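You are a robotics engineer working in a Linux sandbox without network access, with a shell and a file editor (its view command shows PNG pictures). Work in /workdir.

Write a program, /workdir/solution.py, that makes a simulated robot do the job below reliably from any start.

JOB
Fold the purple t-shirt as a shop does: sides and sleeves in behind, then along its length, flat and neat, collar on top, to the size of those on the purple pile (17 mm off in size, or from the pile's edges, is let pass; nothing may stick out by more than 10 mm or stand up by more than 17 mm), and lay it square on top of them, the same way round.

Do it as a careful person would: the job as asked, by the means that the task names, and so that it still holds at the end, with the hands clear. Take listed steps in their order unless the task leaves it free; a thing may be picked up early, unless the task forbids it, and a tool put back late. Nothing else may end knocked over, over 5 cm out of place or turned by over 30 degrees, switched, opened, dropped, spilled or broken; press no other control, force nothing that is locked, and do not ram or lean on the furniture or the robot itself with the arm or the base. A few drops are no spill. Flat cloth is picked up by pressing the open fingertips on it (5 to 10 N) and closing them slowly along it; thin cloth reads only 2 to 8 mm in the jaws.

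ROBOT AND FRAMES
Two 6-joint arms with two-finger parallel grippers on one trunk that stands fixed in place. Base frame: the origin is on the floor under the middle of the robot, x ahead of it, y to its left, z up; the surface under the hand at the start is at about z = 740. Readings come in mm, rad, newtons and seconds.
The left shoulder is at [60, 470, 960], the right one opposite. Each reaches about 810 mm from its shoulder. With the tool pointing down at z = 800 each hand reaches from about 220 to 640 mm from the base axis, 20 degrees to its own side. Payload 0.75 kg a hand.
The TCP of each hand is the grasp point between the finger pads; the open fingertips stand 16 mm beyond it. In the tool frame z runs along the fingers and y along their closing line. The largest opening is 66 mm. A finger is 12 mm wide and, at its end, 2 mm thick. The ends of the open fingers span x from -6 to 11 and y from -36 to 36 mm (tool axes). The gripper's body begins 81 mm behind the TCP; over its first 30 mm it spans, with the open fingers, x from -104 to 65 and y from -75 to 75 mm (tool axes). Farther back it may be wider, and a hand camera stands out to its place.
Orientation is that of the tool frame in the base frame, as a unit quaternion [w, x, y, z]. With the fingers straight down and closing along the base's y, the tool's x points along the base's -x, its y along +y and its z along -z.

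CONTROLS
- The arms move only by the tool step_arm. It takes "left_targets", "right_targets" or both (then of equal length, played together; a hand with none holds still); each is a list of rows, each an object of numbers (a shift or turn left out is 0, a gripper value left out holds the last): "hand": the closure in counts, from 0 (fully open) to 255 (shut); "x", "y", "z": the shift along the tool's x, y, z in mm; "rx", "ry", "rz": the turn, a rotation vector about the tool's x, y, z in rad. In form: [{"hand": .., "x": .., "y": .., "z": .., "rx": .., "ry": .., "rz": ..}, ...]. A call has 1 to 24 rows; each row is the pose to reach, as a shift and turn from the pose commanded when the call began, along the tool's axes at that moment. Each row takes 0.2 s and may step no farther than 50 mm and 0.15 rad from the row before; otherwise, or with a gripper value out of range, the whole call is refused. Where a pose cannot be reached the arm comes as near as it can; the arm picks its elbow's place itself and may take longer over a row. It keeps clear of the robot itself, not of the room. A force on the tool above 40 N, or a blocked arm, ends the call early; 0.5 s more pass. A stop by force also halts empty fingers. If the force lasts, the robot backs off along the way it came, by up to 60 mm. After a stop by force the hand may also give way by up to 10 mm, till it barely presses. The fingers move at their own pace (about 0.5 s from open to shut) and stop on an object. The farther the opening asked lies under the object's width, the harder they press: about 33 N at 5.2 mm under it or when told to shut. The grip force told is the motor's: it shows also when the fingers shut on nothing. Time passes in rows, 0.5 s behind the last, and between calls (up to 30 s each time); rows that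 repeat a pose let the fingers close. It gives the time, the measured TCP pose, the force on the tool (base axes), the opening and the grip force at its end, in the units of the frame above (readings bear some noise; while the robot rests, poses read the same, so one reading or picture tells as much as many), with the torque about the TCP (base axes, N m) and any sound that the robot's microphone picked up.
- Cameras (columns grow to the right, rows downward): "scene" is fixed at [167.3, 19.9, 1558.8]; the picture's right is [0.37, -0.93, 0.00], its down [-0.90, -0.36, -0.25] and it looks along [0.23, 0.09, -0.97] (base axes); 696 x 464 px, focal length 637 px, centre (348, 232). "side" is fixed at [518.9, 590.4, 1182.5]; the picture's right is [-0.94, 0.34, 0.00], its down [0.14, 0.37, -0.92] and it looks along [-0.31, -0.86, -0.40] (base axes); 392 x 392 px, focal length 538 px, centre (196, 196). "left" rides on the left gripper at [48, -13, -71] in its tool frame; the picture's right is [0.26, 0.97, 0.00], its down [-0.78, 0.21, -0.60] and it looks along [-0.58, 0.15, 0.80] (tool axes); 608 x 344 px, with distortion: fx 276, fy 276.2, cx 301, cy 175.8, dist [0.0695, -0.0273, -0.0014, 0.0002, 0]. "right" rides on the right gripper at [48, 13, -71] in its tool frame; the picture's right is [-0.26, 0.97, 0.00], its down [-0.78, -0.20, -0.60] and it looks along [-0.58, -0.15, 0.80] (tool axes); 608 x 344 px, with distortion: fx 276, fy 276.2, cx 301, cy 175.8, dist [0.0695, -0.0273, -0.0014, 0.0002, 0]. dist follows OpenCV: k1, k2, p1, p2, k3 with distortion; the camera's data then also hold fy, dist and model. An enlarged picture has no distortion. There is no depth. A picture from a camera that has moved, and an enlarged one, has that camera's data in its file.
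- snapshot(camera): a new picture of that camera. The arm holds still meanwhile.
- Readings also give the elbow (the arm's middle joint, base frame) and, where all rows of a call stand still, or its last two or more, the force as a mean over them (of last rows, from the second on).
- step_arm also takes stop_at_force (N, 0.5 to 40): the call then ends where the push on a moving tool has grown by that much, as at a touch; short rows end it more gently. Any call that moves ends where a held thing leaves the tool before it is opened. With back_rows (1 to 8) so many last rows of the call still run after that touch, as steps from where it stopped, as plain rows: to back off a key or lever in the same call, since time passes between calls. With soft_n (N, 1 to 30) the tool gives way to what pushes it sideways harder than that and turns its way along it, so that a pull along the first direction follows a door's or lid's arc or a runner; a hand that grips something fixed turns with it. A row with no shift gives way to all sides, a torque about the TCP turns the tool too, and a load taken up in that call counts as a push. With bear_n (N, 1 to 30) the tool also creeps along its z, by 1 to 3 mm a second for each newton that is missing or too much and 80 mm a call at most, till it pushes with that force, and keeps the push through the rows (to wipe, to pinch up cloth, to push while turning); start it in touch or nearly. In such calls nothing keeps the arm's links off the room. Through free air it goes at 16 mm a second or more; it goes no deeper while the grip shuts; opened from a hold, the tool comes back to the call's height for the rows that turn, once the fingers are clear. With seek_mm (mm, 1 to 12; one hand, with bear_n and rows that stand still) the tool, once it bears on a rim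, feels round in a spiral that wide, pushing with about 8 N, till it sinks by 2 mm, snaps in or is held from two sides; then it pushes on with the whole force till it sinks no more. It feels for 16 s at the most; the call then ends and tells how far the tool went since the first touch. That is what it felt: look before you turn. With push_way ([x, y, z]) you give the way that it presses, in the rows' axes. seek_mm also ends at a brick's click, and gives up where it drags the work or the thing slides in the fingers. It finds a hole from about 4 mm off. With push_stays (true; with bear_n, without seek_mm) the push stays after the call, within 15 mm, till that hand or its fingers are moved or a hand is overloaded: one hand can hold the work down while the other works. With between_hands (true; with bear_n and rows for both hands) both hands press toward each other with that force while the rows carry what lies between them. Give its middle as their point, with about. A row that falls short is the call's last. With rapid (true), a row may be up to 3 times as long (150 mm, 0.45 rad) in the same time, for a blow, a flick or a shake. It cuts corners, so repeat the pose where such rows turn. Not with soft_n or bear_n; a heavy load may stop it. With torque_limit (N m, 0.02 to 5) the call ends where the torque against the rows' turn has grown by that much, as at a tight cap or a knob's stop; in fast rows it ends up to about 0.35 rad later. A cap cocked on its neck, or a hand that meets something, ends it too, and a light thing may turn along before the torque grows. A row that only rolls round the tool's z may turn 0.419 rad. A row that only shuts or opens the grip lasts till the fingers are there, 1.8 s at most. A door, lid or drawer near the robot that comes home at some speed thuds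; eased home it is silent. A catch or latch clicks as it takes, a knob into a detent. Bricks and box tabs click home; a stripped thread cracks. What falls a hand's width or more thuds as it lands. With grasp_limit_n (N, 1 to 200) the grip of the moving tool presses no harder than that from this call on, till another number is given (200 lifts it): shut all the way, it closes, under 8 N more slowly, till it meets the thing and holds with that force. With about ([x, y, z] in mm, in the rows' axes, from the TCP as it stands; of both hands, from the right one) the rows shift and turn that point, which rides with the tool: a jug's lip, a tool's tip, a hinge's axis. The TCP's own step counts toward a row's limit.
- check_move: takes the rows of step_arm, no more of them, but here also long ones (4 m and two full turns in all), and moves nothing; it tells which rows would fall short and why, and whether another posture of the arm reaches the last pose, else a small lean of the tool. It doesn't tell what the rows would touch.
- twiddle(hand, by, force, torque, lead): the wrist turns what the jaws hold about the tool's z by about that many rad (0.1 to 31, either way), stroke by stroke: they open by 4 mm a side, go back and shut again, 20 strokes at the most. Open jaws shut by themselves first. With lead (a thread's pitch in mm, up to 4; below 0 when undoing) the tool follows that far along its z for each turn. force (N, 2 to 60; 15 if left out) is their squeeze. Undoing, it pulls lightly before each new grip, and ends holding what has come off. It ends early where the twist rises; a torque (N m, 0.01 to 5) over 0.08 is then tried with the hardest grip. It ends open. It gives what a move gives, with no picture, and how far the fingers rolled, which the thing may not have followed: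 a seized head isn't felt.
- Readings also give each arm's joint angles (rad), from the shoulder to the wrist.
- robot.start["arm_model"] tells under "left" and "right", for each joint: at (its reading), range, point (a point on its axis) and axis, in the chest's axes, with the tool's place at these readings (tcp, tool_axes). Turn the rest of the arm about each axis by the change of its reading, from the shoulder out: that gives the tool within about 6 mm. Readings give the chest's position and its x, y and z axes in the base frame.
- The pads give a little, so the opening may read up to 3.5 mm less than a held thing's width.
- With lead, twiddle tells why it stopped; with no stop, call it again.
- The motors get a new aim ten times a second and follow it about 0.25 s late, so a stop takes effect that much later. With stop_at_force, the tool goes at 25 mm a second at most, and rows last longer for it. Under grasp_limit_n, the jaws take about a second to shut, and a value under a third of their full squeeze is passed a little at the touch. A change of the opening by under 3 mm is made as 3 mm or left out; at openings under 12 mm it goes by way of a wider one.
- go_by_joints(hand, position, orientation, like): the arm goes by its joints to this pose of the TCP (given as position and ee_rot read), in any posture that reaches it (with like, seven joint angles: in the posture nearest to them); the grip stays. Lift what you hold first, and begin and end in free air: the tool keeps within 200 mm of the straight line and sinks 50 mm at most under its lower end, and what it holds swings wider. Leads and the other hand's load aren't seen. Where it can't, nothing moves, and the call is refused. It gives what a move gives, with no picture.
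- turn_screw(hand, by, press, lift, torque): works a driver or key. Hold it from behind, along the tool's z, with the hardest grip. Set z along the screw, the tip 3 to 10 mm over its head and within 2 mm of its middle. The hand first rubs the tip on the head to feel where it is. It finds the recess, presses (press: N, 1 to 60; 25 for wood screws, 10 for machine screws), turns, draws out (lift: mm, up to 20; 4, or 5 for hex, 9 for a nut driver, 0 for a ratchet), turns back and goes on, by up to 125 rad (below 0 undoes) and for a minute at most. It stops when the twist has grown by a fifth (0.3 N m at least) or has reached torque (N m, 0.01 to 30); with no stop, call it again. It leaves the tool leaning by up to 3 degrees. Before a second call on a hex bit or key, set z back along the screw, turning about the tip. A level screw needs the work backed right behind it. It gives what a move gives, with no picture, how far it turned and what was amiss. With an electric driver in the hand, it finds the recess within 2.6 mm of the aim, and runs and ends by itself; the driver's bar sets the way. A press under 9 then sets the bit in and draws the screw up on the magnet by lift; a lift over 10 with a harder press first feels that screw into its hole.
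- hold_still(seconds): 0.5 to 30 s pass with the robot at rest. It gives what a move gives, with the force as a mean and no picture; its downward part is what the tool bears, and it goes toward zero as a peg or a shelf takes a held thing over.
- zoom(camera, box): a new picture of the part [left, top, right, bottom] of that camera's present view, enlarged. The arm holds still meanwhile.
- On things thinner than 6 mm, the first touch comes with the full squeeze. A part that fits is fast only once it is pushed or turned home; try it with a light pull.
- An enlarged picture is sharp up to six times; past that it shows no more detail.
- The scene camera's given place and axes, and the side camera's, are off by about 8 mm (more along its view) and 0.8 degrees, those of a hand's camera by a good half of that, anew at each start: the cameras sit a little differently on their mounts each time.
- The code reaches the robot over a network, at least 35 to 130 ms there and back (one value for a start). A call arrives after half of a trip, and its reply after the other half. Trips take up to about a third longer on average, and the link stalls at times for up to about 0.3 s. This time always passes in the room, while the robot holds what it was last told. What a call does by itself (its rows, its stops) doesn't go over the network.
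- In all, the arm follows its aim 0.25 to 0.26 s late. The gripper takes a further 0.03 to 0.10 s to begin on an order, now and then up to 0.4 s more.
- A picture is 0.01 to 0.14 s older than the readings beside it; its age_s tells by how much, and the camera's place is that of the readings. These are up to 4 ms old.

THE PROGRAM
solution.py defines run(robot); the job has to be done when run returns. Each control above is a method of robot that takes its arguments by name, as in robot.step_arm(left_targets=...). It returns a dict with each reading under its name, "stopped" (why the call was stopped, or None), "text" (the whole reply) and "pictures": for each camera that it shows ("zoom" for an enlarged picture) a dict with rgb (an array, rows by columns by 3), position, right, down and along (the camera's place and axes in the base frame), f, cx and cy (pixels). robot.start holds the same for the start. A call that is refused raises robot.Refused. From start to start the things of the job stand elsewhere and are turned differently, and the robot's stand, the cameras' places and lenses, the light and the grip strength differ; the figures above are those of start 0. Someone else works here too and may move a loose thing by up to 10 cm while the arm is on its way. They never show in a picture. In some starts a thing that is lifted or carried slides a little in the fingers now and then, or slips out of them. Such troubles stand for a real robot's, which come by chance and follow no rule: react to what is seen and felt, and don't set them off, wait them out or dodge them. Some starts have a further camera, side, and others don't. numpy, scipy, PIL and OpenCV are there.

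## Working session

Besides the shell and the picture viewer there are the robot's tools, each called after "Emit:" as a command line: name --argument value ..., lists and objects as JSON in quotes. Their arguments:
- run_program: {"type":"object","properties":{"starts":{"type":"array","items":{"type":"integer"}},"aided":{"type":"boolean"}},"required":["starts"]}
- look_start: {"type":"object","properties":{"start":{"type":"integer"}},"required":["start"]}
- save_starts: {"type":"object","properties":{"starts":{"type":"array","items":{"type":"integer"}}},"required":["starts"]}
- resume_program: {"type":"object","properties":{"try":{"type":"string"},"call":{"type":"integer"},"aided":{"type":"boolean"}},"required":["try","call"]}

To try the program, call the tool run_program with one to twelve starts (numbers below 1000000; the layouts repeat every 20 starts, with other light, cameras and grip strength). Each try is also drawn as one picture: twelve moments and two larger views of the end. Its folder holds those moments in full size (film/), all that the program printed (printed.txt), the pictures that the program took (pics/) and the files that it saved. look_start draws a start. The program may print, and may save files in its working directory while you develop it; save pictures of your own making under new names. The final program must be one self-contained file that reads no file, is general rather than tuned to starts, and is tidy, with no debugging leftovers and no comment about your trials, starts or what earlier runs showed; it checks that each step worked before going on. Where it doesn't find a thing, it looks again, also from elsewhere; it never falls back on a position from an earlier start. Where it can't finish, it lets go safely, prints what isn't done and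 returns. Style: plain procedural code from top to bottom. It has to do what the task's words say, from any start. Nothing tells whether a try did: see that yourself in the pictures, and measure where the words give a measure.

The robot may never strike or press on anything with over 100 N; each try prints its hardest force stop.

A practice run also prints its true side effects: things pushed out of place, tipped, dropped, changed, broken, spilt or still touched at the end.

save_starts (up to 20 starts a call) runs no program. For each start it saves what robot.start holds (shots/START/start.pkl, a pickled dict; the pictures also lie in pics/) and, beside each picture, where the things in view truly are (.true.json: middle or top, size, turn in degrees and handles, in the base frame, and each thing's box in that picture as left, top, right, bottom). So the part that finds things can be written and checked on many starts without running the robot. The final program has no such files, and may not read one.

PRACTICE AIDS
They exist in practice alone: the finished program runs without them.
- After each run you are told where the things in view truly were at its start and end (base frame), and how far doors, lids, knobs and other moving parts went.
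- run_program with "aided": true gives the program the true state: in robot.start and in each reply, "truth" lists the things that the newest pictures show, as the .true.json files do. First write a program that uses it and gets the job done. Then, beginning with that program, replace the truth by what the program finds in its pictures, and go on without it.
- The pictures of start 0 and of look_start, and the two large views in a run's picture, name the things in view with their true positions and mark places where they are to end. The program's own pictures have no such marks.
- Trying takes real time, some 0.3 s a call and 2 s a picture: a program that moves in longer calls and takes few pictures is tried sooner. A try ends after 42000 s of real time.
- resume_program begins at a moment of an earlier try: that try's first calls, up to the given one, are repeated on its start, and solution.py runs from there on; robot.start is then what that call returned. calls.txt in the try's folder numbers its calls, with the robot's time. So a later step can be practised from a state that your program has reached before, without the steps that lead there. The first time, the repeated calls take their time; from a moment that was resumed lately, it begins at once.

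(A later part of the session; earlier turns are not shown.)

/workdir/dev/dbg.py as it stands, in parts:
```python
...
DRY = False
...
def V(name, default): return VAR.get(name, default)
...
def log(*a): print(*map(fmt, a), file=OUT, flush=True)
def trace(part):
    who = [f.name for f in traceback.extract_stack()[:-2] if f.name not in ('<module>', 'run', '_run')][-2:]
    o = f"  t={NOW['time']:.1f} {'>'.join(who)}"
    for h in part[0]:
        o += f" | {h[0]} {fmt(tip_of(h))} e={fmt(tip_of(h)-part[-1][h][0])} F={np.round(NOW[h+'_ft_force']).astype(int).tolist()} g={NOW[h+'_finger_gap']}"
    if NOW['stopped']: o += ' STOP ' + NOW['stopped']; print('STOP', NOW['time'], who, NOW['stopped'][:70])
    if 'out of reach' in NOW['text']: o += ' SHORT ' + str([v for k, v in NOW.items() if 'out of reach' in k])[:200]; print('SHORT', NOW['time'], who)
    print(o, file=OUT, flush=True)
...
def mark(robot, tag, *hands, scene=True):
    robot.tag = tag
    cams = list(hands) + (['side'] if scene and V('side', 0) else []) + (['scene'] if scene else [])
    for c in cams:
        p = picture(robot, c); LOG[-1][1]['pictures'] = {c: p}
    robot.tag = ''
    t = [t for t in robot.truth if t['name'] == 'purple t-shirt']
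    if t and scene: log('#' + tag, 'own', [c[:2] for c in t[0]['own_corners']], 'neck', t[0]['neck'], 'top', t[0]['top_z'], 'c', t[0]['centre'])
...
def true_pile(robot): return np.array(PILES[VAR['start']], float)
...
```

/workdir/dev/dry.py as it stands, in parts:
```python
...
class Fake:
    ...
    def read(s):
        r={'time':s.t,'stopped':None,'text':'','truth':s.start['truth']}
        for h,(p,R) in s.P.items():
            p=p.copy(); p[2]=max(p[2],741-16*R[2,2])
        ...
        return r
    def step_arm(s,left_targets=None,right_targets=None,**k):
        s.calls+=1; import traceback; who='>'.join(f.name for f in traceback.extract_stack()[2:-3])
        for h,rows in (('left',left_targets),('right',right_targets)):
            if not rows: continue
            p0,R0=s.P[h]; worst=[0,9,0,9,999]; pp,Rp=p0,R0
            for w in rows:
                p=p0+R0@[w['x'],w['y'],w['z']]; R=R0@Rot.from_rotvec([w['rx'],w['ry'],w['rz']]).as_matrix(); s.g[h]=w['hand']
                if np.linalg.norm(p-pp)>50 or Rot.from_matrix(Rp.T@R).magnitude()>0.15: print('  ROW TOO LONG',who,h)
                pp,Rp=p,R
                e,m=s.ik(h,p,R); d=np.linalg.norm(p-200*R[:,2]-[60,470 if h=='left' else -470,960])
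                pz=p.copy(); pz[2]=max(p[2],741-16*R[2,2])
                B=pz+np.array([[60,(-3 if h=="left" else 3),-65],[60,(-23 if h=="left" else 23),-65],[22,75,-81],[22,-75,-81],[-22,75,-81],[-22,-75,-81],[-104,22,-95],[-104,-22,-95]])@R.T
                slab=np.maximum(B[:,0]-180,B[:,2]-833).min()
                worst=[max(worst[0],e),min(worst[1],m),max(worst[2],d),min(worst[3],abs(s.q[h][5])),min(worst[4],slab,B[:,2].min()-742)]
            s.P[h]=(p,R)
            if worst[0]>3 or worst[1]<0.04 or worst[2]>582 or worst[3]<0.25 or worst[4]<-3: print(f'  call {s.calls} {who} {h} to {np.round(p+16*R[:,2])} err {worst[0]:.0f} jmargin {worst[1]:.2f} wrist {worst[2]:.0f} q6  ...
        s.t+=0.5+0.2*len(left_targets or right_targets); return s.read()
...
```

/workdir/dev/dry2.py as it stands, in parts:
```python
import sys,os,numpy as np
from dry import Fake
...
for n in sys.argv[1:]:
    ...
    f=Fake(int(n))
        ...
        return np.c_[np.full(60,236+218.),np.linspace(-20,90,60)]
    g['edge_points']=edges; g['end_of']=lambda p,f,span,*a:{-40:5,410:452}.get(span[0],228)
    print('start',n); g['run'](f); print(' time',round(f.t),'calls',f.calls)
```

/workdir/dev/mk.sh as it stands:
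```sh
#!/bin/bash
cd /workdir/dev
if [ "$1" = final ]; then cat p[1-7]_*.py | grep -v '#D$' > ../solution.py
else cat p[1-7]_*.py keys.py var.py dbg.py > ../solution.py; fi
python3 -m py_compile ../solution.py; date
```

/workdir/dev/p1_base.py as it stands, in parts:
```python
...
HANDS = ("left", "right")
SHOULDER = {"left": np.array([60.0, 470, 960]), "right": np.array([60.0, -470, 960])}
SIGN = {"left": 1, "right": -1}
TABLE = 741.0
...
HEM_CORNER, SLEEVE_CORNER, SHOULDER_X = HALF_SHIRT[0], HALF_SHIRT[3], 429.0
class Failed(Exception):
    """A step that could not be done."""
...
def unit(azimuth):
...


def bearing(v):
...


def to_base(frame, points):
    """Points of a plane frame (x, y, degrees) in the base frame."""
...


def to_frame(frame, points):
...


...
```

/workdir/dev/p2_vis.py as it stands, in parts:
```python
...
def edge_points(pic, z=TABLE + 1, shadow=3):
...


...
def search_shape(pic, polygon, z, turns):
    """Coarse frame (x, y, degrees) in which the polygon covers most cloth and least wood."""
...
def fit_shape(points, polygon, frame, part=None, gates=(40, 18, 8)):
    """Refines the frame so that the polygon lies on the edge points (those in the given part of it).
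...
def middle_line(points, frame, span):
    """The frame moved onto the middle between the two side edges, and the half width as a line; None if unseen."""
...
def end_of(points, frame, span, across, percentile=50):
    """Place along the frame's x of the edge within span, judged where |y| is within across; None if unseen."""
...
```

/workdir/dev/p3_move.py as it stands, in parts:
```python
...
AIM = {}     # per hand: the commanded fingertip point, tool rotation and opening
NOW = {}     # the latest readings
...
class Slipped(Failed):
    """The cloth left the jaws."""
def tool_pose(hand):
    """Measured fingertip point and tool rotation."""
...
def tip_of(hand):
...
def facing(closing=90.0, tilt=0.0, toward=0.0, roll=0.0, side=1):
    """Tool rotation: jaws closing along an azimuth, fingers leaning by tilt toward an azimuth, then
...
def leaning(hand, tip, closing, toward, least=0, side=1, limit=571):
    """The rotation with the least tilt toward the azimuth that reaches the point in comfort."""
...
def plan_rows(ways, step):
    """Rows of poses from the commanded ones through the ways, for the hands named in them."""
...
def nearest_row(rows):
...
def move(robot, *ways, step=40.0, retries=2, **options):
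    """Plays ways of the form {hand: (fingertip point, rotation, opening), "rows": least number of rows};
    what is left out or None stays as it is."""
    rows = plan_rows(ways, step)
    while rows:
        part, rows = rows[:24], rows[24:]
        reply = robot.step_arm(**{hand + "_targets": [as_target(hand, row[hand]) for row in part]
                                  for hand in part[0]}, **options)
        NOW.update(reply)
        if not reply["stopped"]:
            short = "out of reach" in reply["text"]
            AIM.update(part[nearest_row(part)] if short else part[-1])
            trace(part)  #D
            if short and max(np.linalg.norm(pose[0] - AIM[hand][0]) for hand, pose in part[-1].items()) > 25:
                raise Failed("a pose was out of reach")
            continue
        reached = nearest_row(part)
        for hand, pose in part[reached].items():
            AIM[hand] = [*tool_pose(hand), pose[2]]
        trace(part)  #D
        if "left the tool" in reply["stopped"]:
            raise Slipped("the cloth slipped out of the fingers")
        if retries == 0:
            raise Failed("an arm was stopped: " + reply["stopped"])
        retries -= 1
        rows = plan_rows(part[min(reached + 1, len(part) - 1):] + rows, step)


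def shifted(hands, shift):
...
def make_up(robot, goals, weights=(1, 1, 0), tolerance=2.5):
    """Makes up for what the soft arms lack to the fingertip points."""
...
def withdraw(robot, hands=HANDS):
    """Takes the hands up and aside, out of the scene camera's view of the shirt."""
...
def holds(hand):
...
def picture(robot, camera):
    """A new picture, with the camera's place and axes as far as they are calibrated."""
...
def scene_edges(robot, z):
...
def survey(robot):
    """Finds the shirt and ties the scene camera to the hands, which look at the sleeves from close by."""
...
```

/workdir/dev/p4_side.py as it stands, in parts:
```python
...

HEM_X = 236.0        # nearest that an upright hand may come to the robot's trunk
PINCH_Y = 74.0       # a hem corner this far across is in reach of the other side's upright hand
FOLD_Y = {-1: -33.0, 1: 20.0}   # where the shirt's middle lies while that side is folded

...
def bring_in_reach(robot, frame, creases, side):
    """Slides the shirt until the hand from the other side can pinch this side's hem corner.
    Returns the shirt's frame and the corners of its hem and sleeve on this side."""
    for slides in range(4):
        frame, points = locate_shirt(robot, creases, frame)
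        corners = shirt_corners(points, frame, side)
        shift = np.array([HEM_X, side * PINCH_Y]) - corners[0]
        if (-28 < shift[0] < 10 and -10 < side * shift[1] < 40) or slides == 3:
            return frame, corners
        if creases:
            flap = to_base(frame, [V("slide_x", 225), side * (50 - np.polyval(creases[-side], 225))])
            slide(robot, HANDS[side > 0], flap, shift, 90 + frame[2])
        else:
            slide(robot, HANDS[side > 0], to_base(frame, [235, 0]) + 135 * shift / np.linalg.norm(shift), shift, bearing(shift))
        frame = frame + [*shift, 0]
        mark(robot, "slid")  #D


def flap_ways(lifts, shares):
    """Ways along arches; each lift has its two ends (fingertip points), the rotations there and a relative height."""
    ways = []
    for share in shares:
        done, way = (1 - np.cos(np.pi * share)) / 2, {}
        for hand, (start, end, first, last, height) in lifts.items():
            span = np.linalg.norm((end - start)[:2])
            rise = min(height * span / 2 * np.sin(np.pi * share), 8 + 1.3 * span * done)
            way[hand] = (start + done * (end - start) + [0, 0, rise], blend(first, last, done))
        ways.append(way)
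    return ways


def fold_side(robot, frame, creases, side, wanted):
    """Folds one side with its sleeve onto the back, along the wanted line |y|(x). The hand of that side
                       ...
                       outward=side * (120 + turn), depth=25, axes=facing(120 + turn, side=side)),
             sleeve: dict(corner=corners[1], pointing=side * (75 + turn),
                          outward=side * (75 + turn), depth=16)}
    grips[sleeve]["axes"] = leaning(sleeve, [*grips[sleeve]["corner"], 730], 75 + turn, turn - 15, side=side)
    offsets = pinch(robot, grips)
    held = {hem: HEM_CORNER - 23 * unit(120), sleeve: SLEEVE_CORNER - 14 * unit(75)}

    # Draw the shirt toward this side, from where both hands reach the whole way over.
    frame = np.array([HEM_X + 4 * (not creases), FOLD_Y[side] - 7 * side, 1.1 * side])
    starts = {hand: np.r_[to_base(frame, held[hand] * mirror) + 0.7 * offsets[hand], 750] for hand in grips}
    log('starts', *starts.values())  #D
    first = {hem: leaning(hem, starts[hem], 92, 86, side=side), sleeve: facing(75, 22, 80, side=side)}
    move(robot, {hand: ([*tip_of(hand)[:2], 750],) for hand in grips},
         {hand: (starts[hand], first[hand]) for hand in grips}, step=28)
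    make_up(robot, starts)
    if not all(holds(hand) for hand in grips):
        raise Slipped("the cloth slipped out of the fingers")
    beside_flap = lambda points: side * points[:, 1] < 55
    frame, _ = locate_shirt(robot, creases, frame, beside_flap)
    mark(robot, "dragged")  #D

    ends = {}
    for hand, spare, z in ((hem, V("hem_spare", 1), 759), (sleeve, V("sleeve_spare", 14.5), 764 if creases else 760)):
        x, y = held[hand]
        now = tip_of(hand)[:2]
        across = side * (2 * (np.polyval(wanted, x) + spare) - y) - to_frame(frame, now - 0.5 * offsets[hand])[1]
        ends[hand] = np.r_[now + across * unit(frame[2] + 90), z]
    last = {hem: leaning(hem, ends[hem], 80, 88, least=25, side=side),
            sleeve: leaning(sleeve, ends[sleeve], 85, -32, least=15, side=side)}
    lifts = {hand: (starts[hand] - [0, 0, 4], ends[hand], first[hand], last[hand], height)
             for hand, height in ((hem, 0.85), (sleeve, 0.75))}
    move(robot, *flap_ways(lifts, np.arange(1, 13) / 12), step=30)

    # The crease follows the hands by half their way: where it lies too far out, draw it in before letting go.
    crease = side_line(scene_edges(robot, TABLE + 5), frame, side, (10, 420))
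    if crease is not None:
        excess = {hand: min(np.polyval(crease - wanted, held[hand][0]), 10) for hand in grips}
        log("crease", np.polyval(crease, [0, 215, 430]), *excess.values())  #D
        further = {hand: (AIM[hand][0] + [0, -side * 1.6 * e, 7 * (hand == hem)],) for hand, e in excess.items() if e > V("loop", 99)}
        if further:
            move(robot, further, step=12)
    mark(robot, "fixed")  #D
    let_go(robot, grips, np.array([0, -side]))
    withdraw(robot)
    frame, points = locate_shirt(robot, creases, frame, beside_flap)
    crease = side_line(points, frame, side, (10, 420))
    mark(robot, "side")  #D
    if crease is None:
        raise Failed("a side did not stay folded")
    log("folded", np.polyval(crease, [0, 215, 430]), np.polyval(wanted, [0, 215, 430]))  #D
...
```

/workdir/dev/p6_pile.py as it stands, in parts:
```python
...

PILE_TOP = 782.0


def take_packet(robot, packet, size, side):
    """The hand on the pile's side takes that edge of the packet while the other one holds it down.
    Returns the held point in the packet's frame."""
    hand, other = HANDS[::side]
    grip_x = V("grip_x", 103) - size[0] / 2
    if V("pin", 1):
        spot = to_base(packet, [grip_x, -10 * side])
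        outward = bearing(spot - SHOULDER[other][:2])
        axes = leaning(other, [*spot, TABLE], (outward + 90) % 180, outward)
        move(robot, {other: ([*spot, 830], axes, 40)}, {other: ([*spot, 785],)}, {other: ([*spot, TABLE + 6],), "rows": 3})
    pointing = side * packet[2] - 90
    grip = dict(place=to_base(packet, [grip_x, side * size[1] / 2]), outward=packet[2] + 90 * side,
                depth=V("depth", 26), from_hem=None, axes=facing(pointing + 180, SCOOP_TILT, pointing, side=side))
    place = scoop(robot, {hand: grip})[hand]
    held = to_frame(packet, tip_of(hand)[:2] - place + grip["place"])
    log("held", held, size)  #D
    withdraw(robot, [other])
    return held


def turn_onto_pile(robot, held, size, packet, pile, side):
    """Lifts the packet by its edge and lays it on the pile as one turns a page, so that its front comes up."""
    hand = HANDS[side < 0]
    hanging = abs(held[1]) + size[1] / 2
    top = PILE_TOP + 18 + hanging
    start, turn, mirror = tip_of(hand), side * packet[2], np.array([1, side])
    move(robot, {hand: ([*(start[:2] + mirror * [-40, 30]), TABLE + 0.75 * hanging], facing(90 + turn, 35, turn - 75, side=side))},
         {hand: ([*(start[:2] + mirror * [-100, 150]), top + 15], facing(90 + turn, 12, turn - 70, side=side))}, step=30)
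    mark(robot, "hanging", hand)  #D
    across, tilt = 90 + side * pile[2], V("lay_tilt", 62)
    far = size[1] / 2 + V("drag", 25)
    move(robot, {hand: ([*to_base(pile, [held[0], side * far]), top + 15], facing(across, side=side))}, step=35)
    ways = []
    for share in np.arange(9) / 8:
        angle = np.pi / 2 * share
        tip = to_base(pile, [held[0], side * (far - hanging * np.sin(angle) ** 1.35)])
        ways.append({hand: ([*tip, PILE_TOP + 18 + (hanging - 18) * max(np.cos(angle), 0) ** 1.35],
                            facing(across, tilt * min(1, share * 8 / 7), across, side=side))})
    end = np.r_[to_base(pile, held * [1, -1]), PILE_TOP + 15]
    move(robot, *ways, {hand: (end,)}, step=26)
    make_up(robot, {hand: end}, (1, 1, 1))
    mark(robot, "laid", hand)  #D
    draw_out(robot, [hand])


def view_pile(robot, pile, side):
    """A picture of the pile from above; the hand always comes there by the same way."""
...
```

View /workdir/pics/m.png

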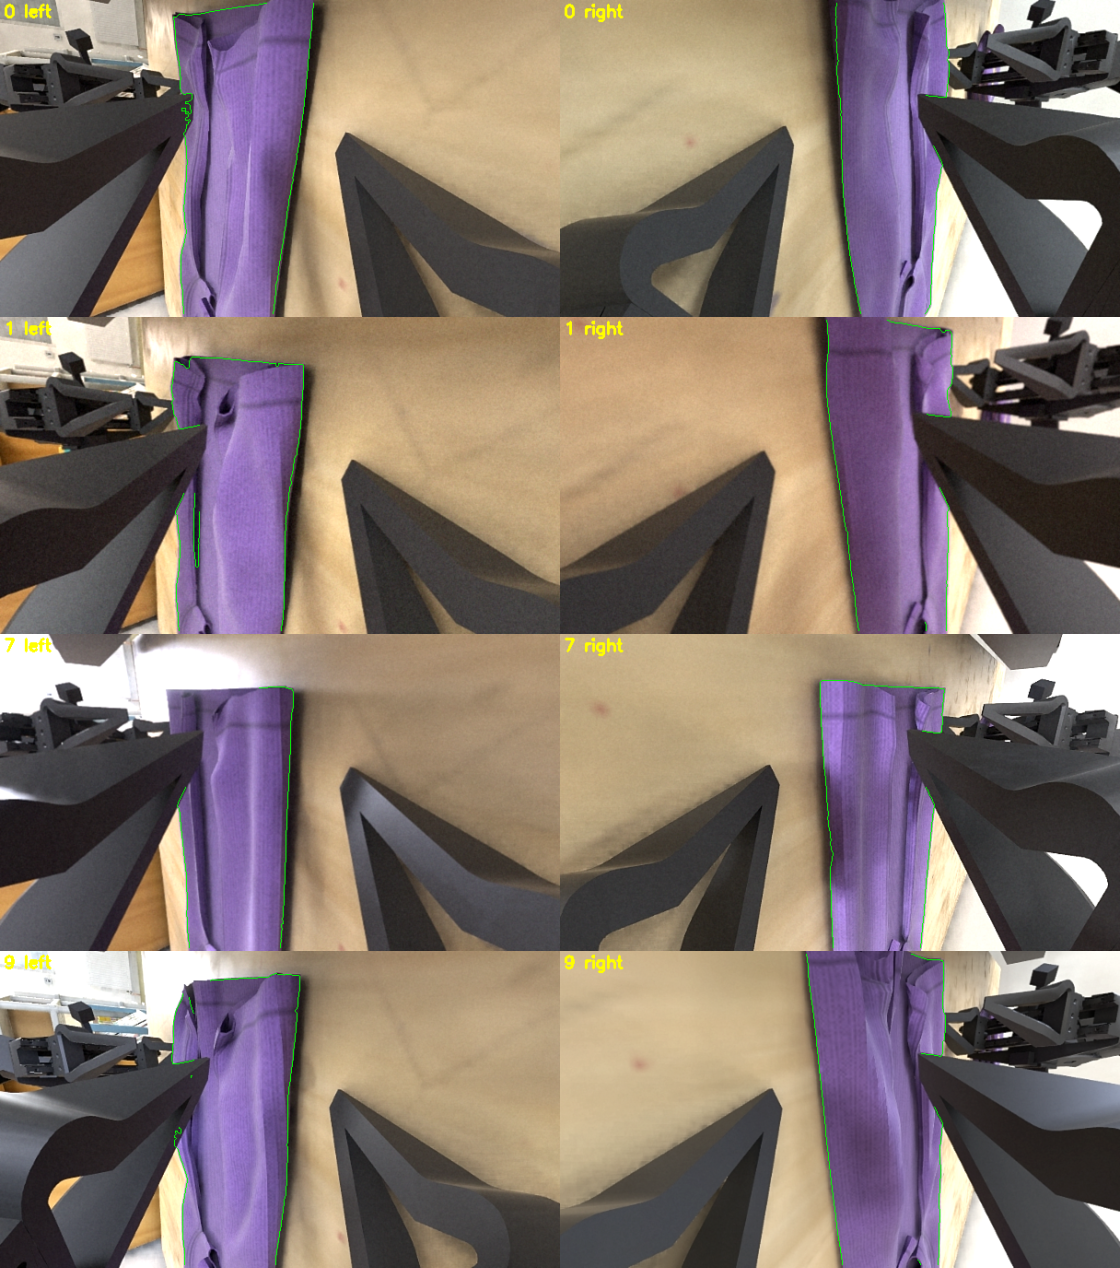

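```bash
cd /workdir/dev; python3 - <<'E'
import re
def sub(f,a,b):
    s=open(f).read(); assert s.count(a)==1,(f,a,s.count(a)); open(f,'w').write(s.replace(a,b))
# move: stop at a touch
sub('p3_move.py','''    what is left out or None stays as it is."""
    rows = plan_rows(ways, step)
    while rows:''','''    what is left out or None stays as it is. Returns whether a touch ended it, where one was asked for."""
    rows = plan_rows(ways, step)
    while rows:''')
sub('p3_move.py','''        reached = nearest_row(part)
        for hand, pose in part[reached].items():
            AIM[hand] = [*tool_pose(hand), pose[2]]
''','''        reached = nearest_row(part)
        if "as was asked" in reply["stopped"]:
            for hand, pose in part[reached].items():
                line = part[-1][hand][0] - AIM[hand][0]
                AIM[hand] = [pose[0] + line * (line @ (tip_of(hand) - pose[0])) / max(line @ line, 1), *pose[1:]]
            trace(part)  #D
            return True
        for hand, pose in part[reached].items():
            AIM[hand] = [*tool_pose(hand), pose[2]]
''')
sub('p3_move.py','''        rows = plan_rows(part[min(reached + 1, len(part) - 1):] + rows, step)
''','''        rows = plan_rows(part[min(reached + 1, len(part) - 1):] + rows, step)
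    return False
''')
# side folds: keep farther from the trunk
sub('p4_side.py','HEM_X = 236.0 ','HEM_X = 244.0 ')
sub('p4_side.py','''        if (-28 < shift[0] < 10 and -10 < side * shift[1] < 40) or slides == 3:
            return frame, corners
''','''        if (-24 < shift[0] < 12 and -10 < side * shift[1] < 40) or slides == 3:
            return frame, corners
        shift = [max(shift[0], min(shift[0] + 15, 0)), shift[1] - 5 * side * bool(creases)] * np.ones(2)
''')
sub('p4_side.py','''    frame = np.array([HEM_X + 4 * (not creases), FOLD_Y[side] - 7 * side, 1.1 * side])
    starts = {hand: np.r_[to_base(frame, held[hand] * mirror) + 0.7 * offsets[hand], 750] for hand in grips}
''','''    frame = np.array([HEM_X, FOLD_Y[side] - 7 * side, 1.1 * side])
    starts = {hand: np.r_[to_base(frame, held[hand] * mirror) + 0.7 * offsets[hand], 750] for hand in grips}
    starts[sleeve][0] += 6
    starts[hem][0] = max(starts[hem][0], HEM_X + 7)
''')
sub('p4_side.py','leaning(hem, starts[hem], 92, 86, side=side), sleeve: facing(75, 22, 80, side=side)}','leaning(hem, starts[hem], 95, 95, side=side), sleeve: facing(75, 22, 72, side=side)}')
sub('p4_side.py','leaning(hem, ends[hem], 80, 88, least=25, side=side)','leaning(hem, ends[hem], 85, 93, least=25, side=side)')
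sub('p4_side.py','V("slide_x", 225)','225')
s=open('p4_side.py').read()
a=s.index('    # The crease follows the hands'); b=s.index('    mark(robot, "fixed")')
open('p4_side.py','w').write(s[:a].rstrip('\n')+'\n'+s[b:])
sub('p4_side.py','V("hem_spare", 1), 759), (sleeve, V("sleeve_spare", 14.5)','0, 759), (sleeve, 12.5')
sub('dbg.py',"if NOW['stopped']: o += ' STOP ' + NOW['stopped']; print('STOP', NOW['time'], who, NOW['stopped'][:70])",
 "if NOW['stopped'] and 'as was asked' in NOW['stopped']: o += ' TOUCH'\n    elif NOW['stopped']: o += ' STOP ' + NOW['stopped'][:90]; print('STOP', NOW['time'], who, NOW['stopped'][:70])")
E
cat > p5_len.py <<'E'

# ---------------------------------------------------------------- folding it along its length

SCOOP_TILT, SCOOP_OPENING = 58.0, 56.0
# The way of the hands over the fold: share of the span, height in half spans, roll and tilt in degrees.
FOLD_WAY = [(0.03, 0.15, 10, 64), (0.10, 0.42, 30, 80), (0.22, 0.70, 55, 97), (0.36, 0.85, 75, 104),
            (0.50, 0.88, 88, 106), (0.62, 0.76, 95, 102), (0.74, 0.56, 105, 92), (0.85, 0.36, 125, 78),
            (0.94, 0.17, 155, 67), (1, 0, 180, 62)]
EARLY_WAY = FOLD_WAY[:5] + [(0.64, 0.83, 105, 104), (0.78, 0.67, 125, 96), (0.90, 0.42, 150, 80), (0.97, 0.17, 170, 67), (1, 0, 180, 62)]  #D


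def lower_finger(axes, opening):
    """From between the fingertips to the lower one."""
    return -np.sign(axes[2, 1]) * axes[:, 1] * (opening / 2 + 1)


def scoop(robot, grips):
    """Slides each hand's lower finger over the table and under an edge of the cloth, then shuts the jaws.
    A grip has the place on the edge, the edge's outward azimuth, the tool's axes, the depth for the lower
    finger and the distance from the near end (or None). Returns per hand the place on the edge that it found."""
    def inward(hand):
        return unit(bearing(grips[hand]["axes"][:, 2]))

    def lower_tip(hand):
        return tip_of(hand) + lower_finger(tool_pose(hand)[1], SCOOP_OPENING)

    def lack(hand, depth):
        return places[hand] + depth * inward(hand) - lower_tip(hand)[:2]

    places = {hand: g["place"] for hand, g in grips.items()}
    move(robot, *[{hand: (np.r_[places[hand] - 28 * inward(hand), z] - lower_finger(g["axes"], SCOOP_OPENING),
                          g["axes"], SCOOP_OPENING) for hand, g in grips.items()} for z in (820, 775, 758)])
    for hand, g in grips.items():
        if not move(robot, shifted([hand], [0, 0, -40]), step=5, stop_at_force=8) and not DRY:
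            raise Failed("the table was not felt")
        edge_frame = np.r_[g["place"], g["outward"]]
        out, along = to_frame(edge_frame, edge_points(picture(robot, hand), lower_tip(hand)[2] + 2, 25)).T
        along = along * SIGN[hand]
        on_edge = (np.abs(out) < 22) & (along < 0) & (along > -45)
        if on_edge.sum() < 10:
            raise Slipped("the cloth's edge was not where it seemed to be")
        offset = np.array([np.median(out[on_edge]), 0])
        if g["from_end"] is not None:
            on_end = (out < offset[0] - 10) & (out > offset[0] - 70) & (np.abs(along - g["from_end"]) < 24)
            if on_end.sum() >= 10:
                offset[1] = SIGN[hand] * (np.median(along[on_end]) - g["from_end"])
        log("edge", hand, offset, lower_tip(hand))  #D
        places[hand] = to_base(edge_frame, offset)

    # A finger pushed along the table digs in, so it only skims, and rises once it is under the cloth.
    for _ in range(5):
        skim = {hand: (AIM[hand][0] + np.r_[lack(hand, 8) * (lack(hand, 8) @ inward(hand) > 0), 0],) for hand in grips}
        under = {hand: (AIM[hand][0] + np.r_[lack(hand, g["depth"] + 3), 4],) for hand, g in grips.items()}
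        if not move(robot, skim, under, step=5, stop_at_force=25):
            break
        move(robot, shifted(grips, [0, 0, 2]))
    log("scoop", *[np.r_[to_frame([*places[h], bearing(inward(h))], lower_tip(h)[:2]), lower_tip(h)[2]] for h in grips])  #D
    mark(robot, "under", *grips)  #D
    move(robot, {**{hand: ([*(lower_tip(hand)[:2] + 4 * inward(hand)), tip_of(hand)[2] - 4], None, 0) for hand in grips},
                 "rows": 4}, {"rows": 2}, grasp_limit_n=30)
    mark(robot, "scooped", *grips)  #D
    if not all(holds(hand) for hand in grips):
        raise Slipped("the fingers did not get under the cloth")
    return places


def draw_out(robot, hands):
    """Lifts the upper fingers off the cloth and draws the lower ones out from under it."""
    move(robot, {**{hand: (AIM[hand][0] - lower_finger(AIM[hand][1], 24), None, 32) for hand in hands}, "rows": 3})
    back = {hand: -unit(bearing(AIM[hand][1][:, 2])) for hand in hands}
    move(robot, {hand: (AIM[hand][0] + np.r_[70 * back[hand], 0],) for hand in hands},
         {hand: (AIM[hand][0] + np.r_[80 * back[hand], 60],) for hand in hands}, step=18)
    mark(robot, "drawn", *hands)  #D


def side_axes(turn, side, roll, tilt, yaws):
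    """Rotation of a hand that holds a side edge, its fingers aslant toward the end that it carries."""
    pointing = side * turn - 90 - np.cos(np.radians(roll)) * yaws[int(roll > 90)]
    return facing(pointing + 180, tilt, pointing, -roll, side)


def take_sides(robot, frame, end, halves, from_end, depth, yaws):
    """Both hands take the side edges close to the near end. Returns per hand the held point in the frame
    and how far the hand's readings are off."""
    grips = {hand: dict(place=to_base(frame, [end + from_end, side * halves]), outward=frame[2] + 90 * side, depth=depth,
                        from_end=from_end, axes=side_axes(frame[2], side, 0, SCOOP_TILT, yaws))
             for hand, side in SIGN.items()}
    places = scoop(robot, grips)
    offsets = {hand: places[hand] - grips[hand]["place"] for hand in HANDS}
    return {hand: to_frame(frame, tip_of(hand)[:2] - offsets[hand]) for hand in HANDS}, offsets


def put_back(robot):
    draw_out(robot, HANDS)
    move(robot, {hand: (AIM[hand][0] + [-80, 40 * side, 50], facing(90, 45, -90, -90, side)) for hand, side in SIGN.items()})
    withdraw(robot)


def fold_length(robot, frame):
    """Takes the hem by its two corners and lays it on the collar. Returns the packet's frame (its middle
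    and the direction of its collar) and its size."""
    points = scene_edges(robot, TABLE + 5)
    frame, half = middle_line(points, frame, (30, 400))
    hem, collar = end_of(points, frame, (-40, 50), (0, 75)), end_of(points, frame, (410, 490), (0, 75), 92)
    log("strip", frame, np.polyval(half, [0, 215, 430]) * 2, hem, collar)  #D
    yaws, from_hem = (V("yaw", 18), 28), V("from_hem", 27)
    held, offsets = take_sides(robot, frame, hem, np.polyval(half, from_hem), from_hem, V("hem_depth", 30), yaws)

    starts, ends = {}, {}
    for hand, side in SIGN.items():
        x, y = held[hand] + [0, side * V("spread", 6)]
        starts[hand] = np.r_[to_base(frame, [x, y]) + offsets[hand], tip_of(hand)[2]]
        ends[hand] = np.r_[to_base(frame, [collar - V("short", 8) - (x - hem), y]) + offsets[hand] * 0.8, 774]
        log("held", hand, x - hem, y, offsets[hand], ends[hand])  #D
    rise = np.linalg.norm(ends["left"] - starts["left"]) / 2
    ways = [{hand: (starts[hand] + share * (ends[hand] - starts[hand]) + [0, 0, height * rise],
                    side_axes(frame[2], side, roll, tilt, yaws)) for hand, side in SIGN.items()}
            for share, height, roll, tilt in (EARLY_WAY if V("early", 0) else FOLD_WAY)]
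    move(robot, *ways[:5], step=30)
    mark(robot, "apex")  #D
    move(robot, *ways[5:8], step=30)
    mark(robot, "late")  #D
    move(robot, *ways[8:], step=30)
    make_up(robot, ends, (1, 1, 1), tolerance=4)
    mark(robot, "hem_laid")  #D
    put_back(robot)

    points = scene_edges(robot, TABLE + 8)
    mark(robot, "packet")  #D
    seen = middle_line(points, frame, (hem + 245, hem + 415))
    fold = end_of(points, frame, (hem + 160, hem + 290), (0, 70))
    if seen is None or fold is None:
        raise Failed("the fold along the length did not come out")
    frame, half = seen
    middle = (fold + collar) / 2
    log("packet", frame, fold, collar - fold, 2 * np.polyval(half, [240, 420]))  #D
    return np.r_[to_base(frame, [middle, 0]), frame[2]], np.array([collar - fold, 2 * np.polyval(half, middle)])
E
python3 - <<'E'
def sub(f,a,b):
    s=open(f).read(); assert s.count(a)==1,(f,a,s.count(a)); open(f,'w').write(s.replace(a,b))
f='/workdir/dev/p6_pile.py'
sub(f,'from_hem=None','from_end=None')
sub(f,'spot = to_base(packet, [grip_x, -10 * side])','spot = to_base(packet, [grip_x, -25 * side])')
sub(f,'top = PILE_TOP + 18 + hanging','top = PILE_TOP + 5 + np.hypot(hanging, size[0] / 2)')
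sub(f,'''    ways = []
    for share in np.arange(9) / 8:''','''    mark(robot, "over", hand)  #D
    ways = []
    for share in np.arange(9) / 8:''')
E
cat > p7_run.py <<'E'

def press_and(robot, hand, point, axes, ways, step):
    move(robot, {hand: ([*point, 830], axes, 66)}, {hand: ([*point, 785],)}, {hand: ([*point, V("press_z", 745)],), "rows": 3})
    move(robot, *ways, step=step)
    move(robot, {hand: (tip_of(hand) + [0, 0, 25],)}, {hand: (tip_of(hand) + [0, 0, 100],)}, step=25)


def see_packet(robot, guess, size):
    box = np.array([(-1, -1), (1, -1), (1, 1), (-1, 1)]) * size / 2
    pic = picture(robot, "scene")
    frame = fit_shape(edge_points(pic, TABLE + 8), box, search_shape(pic, box, TABLE + 8, guess[2] + np.arange(-32, 33, 4)) if V("search", 0) else guess, gates=(60, 35, 18, 8))
    log("seen", frame)
    return frame


def spin_test(robot, packet, size):
    goal = np.array([400.0, 60])
    way = (goal - packet[:2]) / np.linalg.norm(goal - packet[:2])
    spot = packet[:2] + 45 * way
    outward = bearing(spot - SHOULDER["left"][:2])
    axes = leaning("left", [*spot, 739], outward + 90, outward)
    press_and(robot, "left", spot, axes, [{"left": ([*(goal + 55 * way), V("press_z", 745)],)}], 25)
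    withdraw(robot, ["left"])
    mark(robot, "near")
    packet = see_packet(robot, np.r_[goal, packet[2]], size)
    turn = 180 - packet[2] + 4
    press_and(robot, "left", packet[:2], facing(-45), [{"left": (None, facing(-45 + turn * k / 4))} for k in (1, 2, 3, 4)], 25)
    move(robot, {"left": (AIM["left"][0] + [-30, 80, 60], facing(110))})
    withdraw(robot, ["left"])
    mark(robot, "spun")
    packet = see_packet(robot, np.r_[packet[:2], 0], size)
    yaws = (18, 22)
    held, offsets = take_sides(robot, packet, -size[0] / 2, size[1] / 2, 45, V("flip_depth", 30), yaws)
    hang = size[0] / 2 - held["left"][0]
    def way(frame, x, z, roll, tilt):
        return {hand: ([*(to_base(frame, [x, held[hand][1] + 6 * side]) + offsets[hand]), z], side_axes(frame[2], side, roll, tilt, yaws)) for hand, side in SIGN.items()}
    x0 = held["left"][0]
    target = np.array([420.0, 60, 0]); near = -size[0] / 2; base = TABLE
    move(robot, way(packet, x0 + 5, 795, 15, 65), way(packet, x0 + 25, 850, 45, 85), way(packet, x0 + 50, TABLE + hang + 30, 80, 102),
         way(target, near - 10, base + hang + 30, 90, 102), step=30)
    mark(robot, "hanging")
    move(robot, *[way(target, near - 10 + s * (hang + 10), base + 24 + h * (hang - 20), roll, tilt)
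                  for s, h, roll, tilt in ((0.08, 0.95, 92, 102), (0.4, 0.75, 105, 98), (0.7, 0.45, 130, 82), (0.9, 0.2, 160, 68), (1, 0, 180, 62))], step=25)
    mark(robot, "laid")
    put_back(robot)
    mark(robot, "flipped")


def run(robot):
    NOW.update(robot.start)
    for hand in HANDS:
        AIM[hand] = [*tool_pose(hand), 66]
    frame = survey(robot)
    pile, size = true_pile(robot), np.array([229.0, 189.0])
    side = 1
    creases = {}
    taper = 4 / SHOULDER_X
    frame, creases[-1] = fold_side(robot, frame, creases, -1, np.array([taper, size[1] / 2 - 5]))
    wanted = np.array([2 * taper, size[1] - 10]) - creases[-1]
    frame, creases[1] = fold_side(robot, frame, creases, 1, wanted)
    packet, made = fold_length(robot, frame)
    if V("spin", 0):
        return spin_test(robot, packet, made)
    view_pile(robot, pile, side); mark(robot, "before", "left", scene=False)
    withdraw(robot)
    held = take_packet(robot, packet, made, side)
    turn_onto_pile(robot, held, made, packet, pile, side)
    view_pile(robot, pile, side); mark(robot, "after", "left")
    withdraw(robot)
E
cat > var.py <<'E'
VARIANTS = {0: dict(hem_depth=20, depth=45, drag=10), 1: dict(depth=60, drag=10), 3: dict(early=1, spin=1),
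            4: dict(hem_depth=42, from_hem=32, depth=60, drag=45), 5: dict(early=1, hem_depth=20, depth=45, drag=45), 6: dict(spin=1, press_z=750),
            7: dict(spread=12, depth=60, drag=25), 9: dict(early=1, hem_depth=42, from_hem=32, spin=1, flip_depth=42, press_z=740),
            10: dict(hem_depth=20, spread=12, spin=1, flip_depth=20), 16: dict(hem_depth=42, from_hem=32, spread=12, depth=70, drag=25)}
E
./mk.sh
python3 - <<'E'
s=open('/workdir/dev/dry.py').read()
s=s.replace("""        s.calls+=1; import traceback;""","""        if k.get('stop_at_force')==8: return s.read()
        s.calls+=1; import traceback;""").replace("worst[4]<-3","worst[4]<float(os.environ.get('CL',-3))")
open('/workdir/dev/dry.py','w').write(s)
E
sed -i 's/        if not move(robot, shifted(\[hand\], \[0, 0, -40\]), step=5, stop_at_force=8) and not DRY:/        if not move(robot, shifted([hand], [0, 0, -40]), step=5, stop_at_force=8):/' p5_len.py
python3 - <<'E'
s=open('/workdir/dev/dry.py').read()
s=s.replace("""        if k.get('stop_at_force')==8: return s.read()
""","""        if k.get('stop_at_force')==8:
            h='left' if left_targets else 'right'; s.P[h]=(s.P[h][0]-[0,0,17],s.P[h][1]); return {**s.read(),'stopped':'as was asked'}
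""")
open('/workdir/dev/dry.py','w').write(s)
s=open('/workdir/dev/dry2.py').read()
s=s.replace("{-40:5,410:452}","{-40:-8,410:436}")
open('/workdir/dev/dry2.py','w').write(s)
E
./mk.sh; CL=6 python3 dry2.py 1 3 9
```

```text
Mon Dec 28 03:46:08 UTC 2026
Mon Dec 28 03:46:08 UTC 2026
start 1
  call 11 run>fold_side>pinch left to [248. -68. 756.] err 0 jmargin 0.21 wrist 570 q6 1.24 clear 4
  call 12 run>fold_side>pinch left to [248. -68. 728.] err 0 jmargin 0.16 wrist 570 q6 1.19 clear 4
  call 13 run>fold_side>pinch left to [252. -61. 728.] err 0 jmargin 0.17 wrist 568 q6 1.17 clear 5
  call 36 run>fold_length right to [658. -41. 774.] err 1 jmargin 0.00 wrist 579 q6 0.56 clear 11
  call 37 run>fold_length>put_back>draw_out right to [660. -35. 785.] err 5 jmargin 0.00 wrist 583 q6 0.55 clear 15
  call 45 run>take_packet>scoop left to [575.  35. 770.] err 0 jmargin 0.03 wrist 575 q6 0.95 clear 11
  call 46 run>take_packet>scoop left to [574.  46. 766.] err 0 jmargin 0.03 wrist 574 q6 0.95 clear 11
 time 124 calls 54
start 3
  call 11 run>fold_side>pinch left to [248. -68. 756.] err 0 jmargin 0.21 wrist 570 q6 1.24 clear 4
  call 12 run>fold_side>pinch left to [248. -68. 728.] err 0 jmargin 0.16 wrist 570 q6 1.19 clear 4
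  call 13 run>fold_side>pinch left to [252. -61. 728.] err 0 jmargin 0.17 wrist 568 q6 1.17 clear 5
  call 36 run>fold_length right to [658. -41. 774.] err 1 jmargin 0.00 wrist 579 q6 0.56 clear 11
  call 37 run>fold_length>put_back>draw_out right to [660. -35. 785.] err 5 jmargin 0.00 wrist 583 q6 0.55 clear 15
  call 55 run>spin_test left to [490. 124. 765.] err 0 jmargin 0.44 wrist 408 q6 0.76 clear 2
  call 55 run>spin_test right to [490.  -4. 765.] err 0 jmargin 0.32 wrist 470 q6 0.55 clear 2
 time 137 calls 59
start 9
  call 11 run>fold_side>pinch left to [248. -68. 756.] err 0 jmargin 0.21 wrist 570 q6 1.24 clear 4
  call 12 run>fold_side>pinch left to [248. -68. 728.] err 0 jmargin 0.16 wrist 570 q6 1.19 clear 4
  call 13 run>fold_side>pinch left to [252. -61. 728.] err 0 jmargin 0.17 wrist 568 q6 1.17 clear 5
  call 36 run>fold_length right to [656. -29. 774.] err 4 jmargin 0.00 wrist 583 q6 0.53 clear 11
  call 37 run>fold_length>put_back>draw_out right to [659. -24. 785.] err 7 jmargin 0.00 wrist 587 q6 0.53 clear 15
  call 38 run>fold_length>put_back>draw_out right to [623. -95. 845.] err 0 jmargin 0.02 wrist 573 q6 0.55 clear 23
  call 55 run>spin_test left to [494. 113. 765.] err 0 jmargin 0.42 wrist 416 q6 0.74 clear 2
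  call 55 run>spin_test right to [494.   7. 765.] err 0 jmargin 0.30 wrist 480 q6 0.53 clear 2
 time 138 calls 59
```

```bash
cd /workdir/dev; python3 - <<'E'
def sub(f,a,b,n=1):
    s=open(f).read(); assert s.count(a)==n,(f,a,s.count(a)); open(f,'w').write(s.replace(a,b))
sub('p5_len.py','(V("yaw", 18), 28)','(V("yaw", 20), 36)')
sub('p7_run.py','base + 24 +','base + 31 +')
sub('p6_pile.py','PILE_TOP = 782.0\n','''PILE_TOP = 782.0


def page_axes(turn, tilt, side):
    """Rotation of the hand that holds the packet's side edge, from a tilt of -58 on the table to +62 on the pile."""
    across = 90 + side * turn
    return facing(across, tilt, across, side=side) @ Rot.from_euler("y", -7, degrees=True).as_matrix()
''')
sub('p6_pile.py','''    pointing = side * packet[2] - 90
''','')
sub('p6_pile.py','axes=facing(pointing + 180, SCOOP_TILT, pointing, side=side))','axes=page_axes(packet[2], -SCOOP_TILT, side))')
sub('p6_pile.py','start, turn, mirror = tip_of(hand), side * packet[2], np.array([1, side])','start, mirror = tip_of(hand), np.array([1, side])')
sub('p6_pile.py','facing(90 + turn, 35, turn - 75, side=side)','page_axes(packet[2] + 8 * side, -38, side)')
sub('p6_pile.py','facing(90 + turn, 12, turn - 70, side=side)','page_axes(packet[2], -12, side)')
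sub('p6_pile.py','across, tilt = 90 + side * pile[2], V("lay_tilt", 62)','tilt = V("lay_tilt", 62)')
sub('p6_pile.py','facing(across, side=side))}, step=35)','page_axes(pile[2], 0, side))}, step=35)')
sub('p6_pile.py','facing(across, tilt * min(1, share * 8 / 7), across, side=side))','page_axes(pile[2], tilt * min(1, share * 8 / 7), side))')
sub('var.py','1: dict(depth=60','1: dict(yaw=30, from_hem=32, depth=60')
sub('var.py','6: dict(spin=1','6: dict(yaw=30, from_hem=32, spin=1')
E
./mk.sh; CL=6 python3 dry2.py 1 4 16 9 | grep -v pinch
```

```text
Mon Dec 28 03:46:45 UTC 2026
start 1
  call 37 run>fold_length>put_back>draw_out right to [663. -39. 785.] err 0 jmargin 0.00 wrist 570 q6 0.40 clear 15
 time 124 calls 54
start 4
  call 36 run>fold_length right to [658. -30. 774.] err 0 jmargin 0.02 wrist 571 q6 0.38 clear 11
  call 37 run>fold_length>put_back>draw_out right to [661. -25. 785.] err 3 jmargin 0.00 wrist 575 q6 0.38 clear 15
 time 123 calls 54
start 16
  call 37 run>fold_length>put_back>draw_out right to [661. -31. 785.] err 2 jmargin 0.00 wrist 572 q6 0.39 clear 15
 time 124 calls 54
start 9
  call 36 run>fold_length right to [658. -30. 774.] err 0 jmargin 0.02 wrist 571 q6 0.38 clear 11
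  call 37 run>fold_length>put_back>draw_out right to [661. -25. 785.] err 3 jmargin 0.00 wrist 575 q6 0.38 clear 15
 time 139 calls 59
```

```bash
cd /workdir/dev; sed -i 's/(V("yaw", 20), 36)/(V("yaw", 28), 38)/; s/V("from_hem", 27)/V("from_hem", 32)/' p5_len.py; sed -i 's/1: 20.0}/1: 10.0}/' p4_side.py; sed -i 's/"y", -7,/"y", -10,/' p6_pile.py
cat > var.py <<'E'
VARIANTS = {0: dict(hem_depth=22, from_hem=28, depth=45, drag=10), 1: dict(yaw=18, from_hem=27, depth=60, drag=10), 3: dict(early=1, spin=1),
            4: dict(hem_depth=44, from_hem=38, depth=60, drag=45), 5: dict(early=1, hem_depth=22, from_hem=28, depth=45, drag=45), 6: dict(spin=1, press_z=750),
            7: dict(spread=12, depth=60, drag=25), 9: dict(early=1, hem_depth=44, from_hem=38, spin=1, flip_depth=42, press_z=740),
            10: dict(yaw=18, from_hem=27, hem_depth=22, spread=12, spin=1, flip_depth=20), 16: dict(hem_depth=44, from_hem=38, spread=12, depth=68, drag=25)}
E
./mk.sh; CL=3 python3 dry2.py 0 1 4 16 9 10
```

```text
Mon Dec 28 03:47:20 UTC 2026
start 0
  call 30 run>fold_side>withdraw left to [280. 310. 950.] err 0 jmargin 0.35 wrist 543 q6 0.25 clear 117
 time 124 calls 54
start 1
  call 30 run>fold_side>withdraw left to [280. 310. 950.] err 0 jmargin 0.35 wrist 543 q6 0.25 clear 117
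 time 124 calls 54
start 4
  call 30 run>fold_side>withdraw left to [280. 310. 950.] err 0 jmargin 0.35 wrist 543 q6 0.25 clear 117
  call 37 run>fold_length>put_back>draw_out right to [663. -36. 785.] err 0 jmargin 0.00 wrist 568 q6 0.35 clear 15
 time 123 calls 54
start 16
  call 30 run>fold_side>withdraw left to [280. 310. 950.] err 0 jmargin 0.35 wrist 543 q6 0.25 clear 117
 time 124 calls 54
start 9
  call 30 run>fold_side>withdraw left to [280. 310. 950.] err 0 jmargin 0.35 wrist 543 q6 0.25 clear 117
  call 37 run>fold_length>put_back>draw_out right to [663. -36. 785.] err 0 jmargin 0.00 wrist 568 q6 0.35 clear 15
 time 139 calls 59
start 10
  call 30 run>fold_side>withdraw left to [280. 310. 950.] err 0 jmargin 0.35 wrist 543 q6 0.25 clear 117
 time 138 calls 59
```

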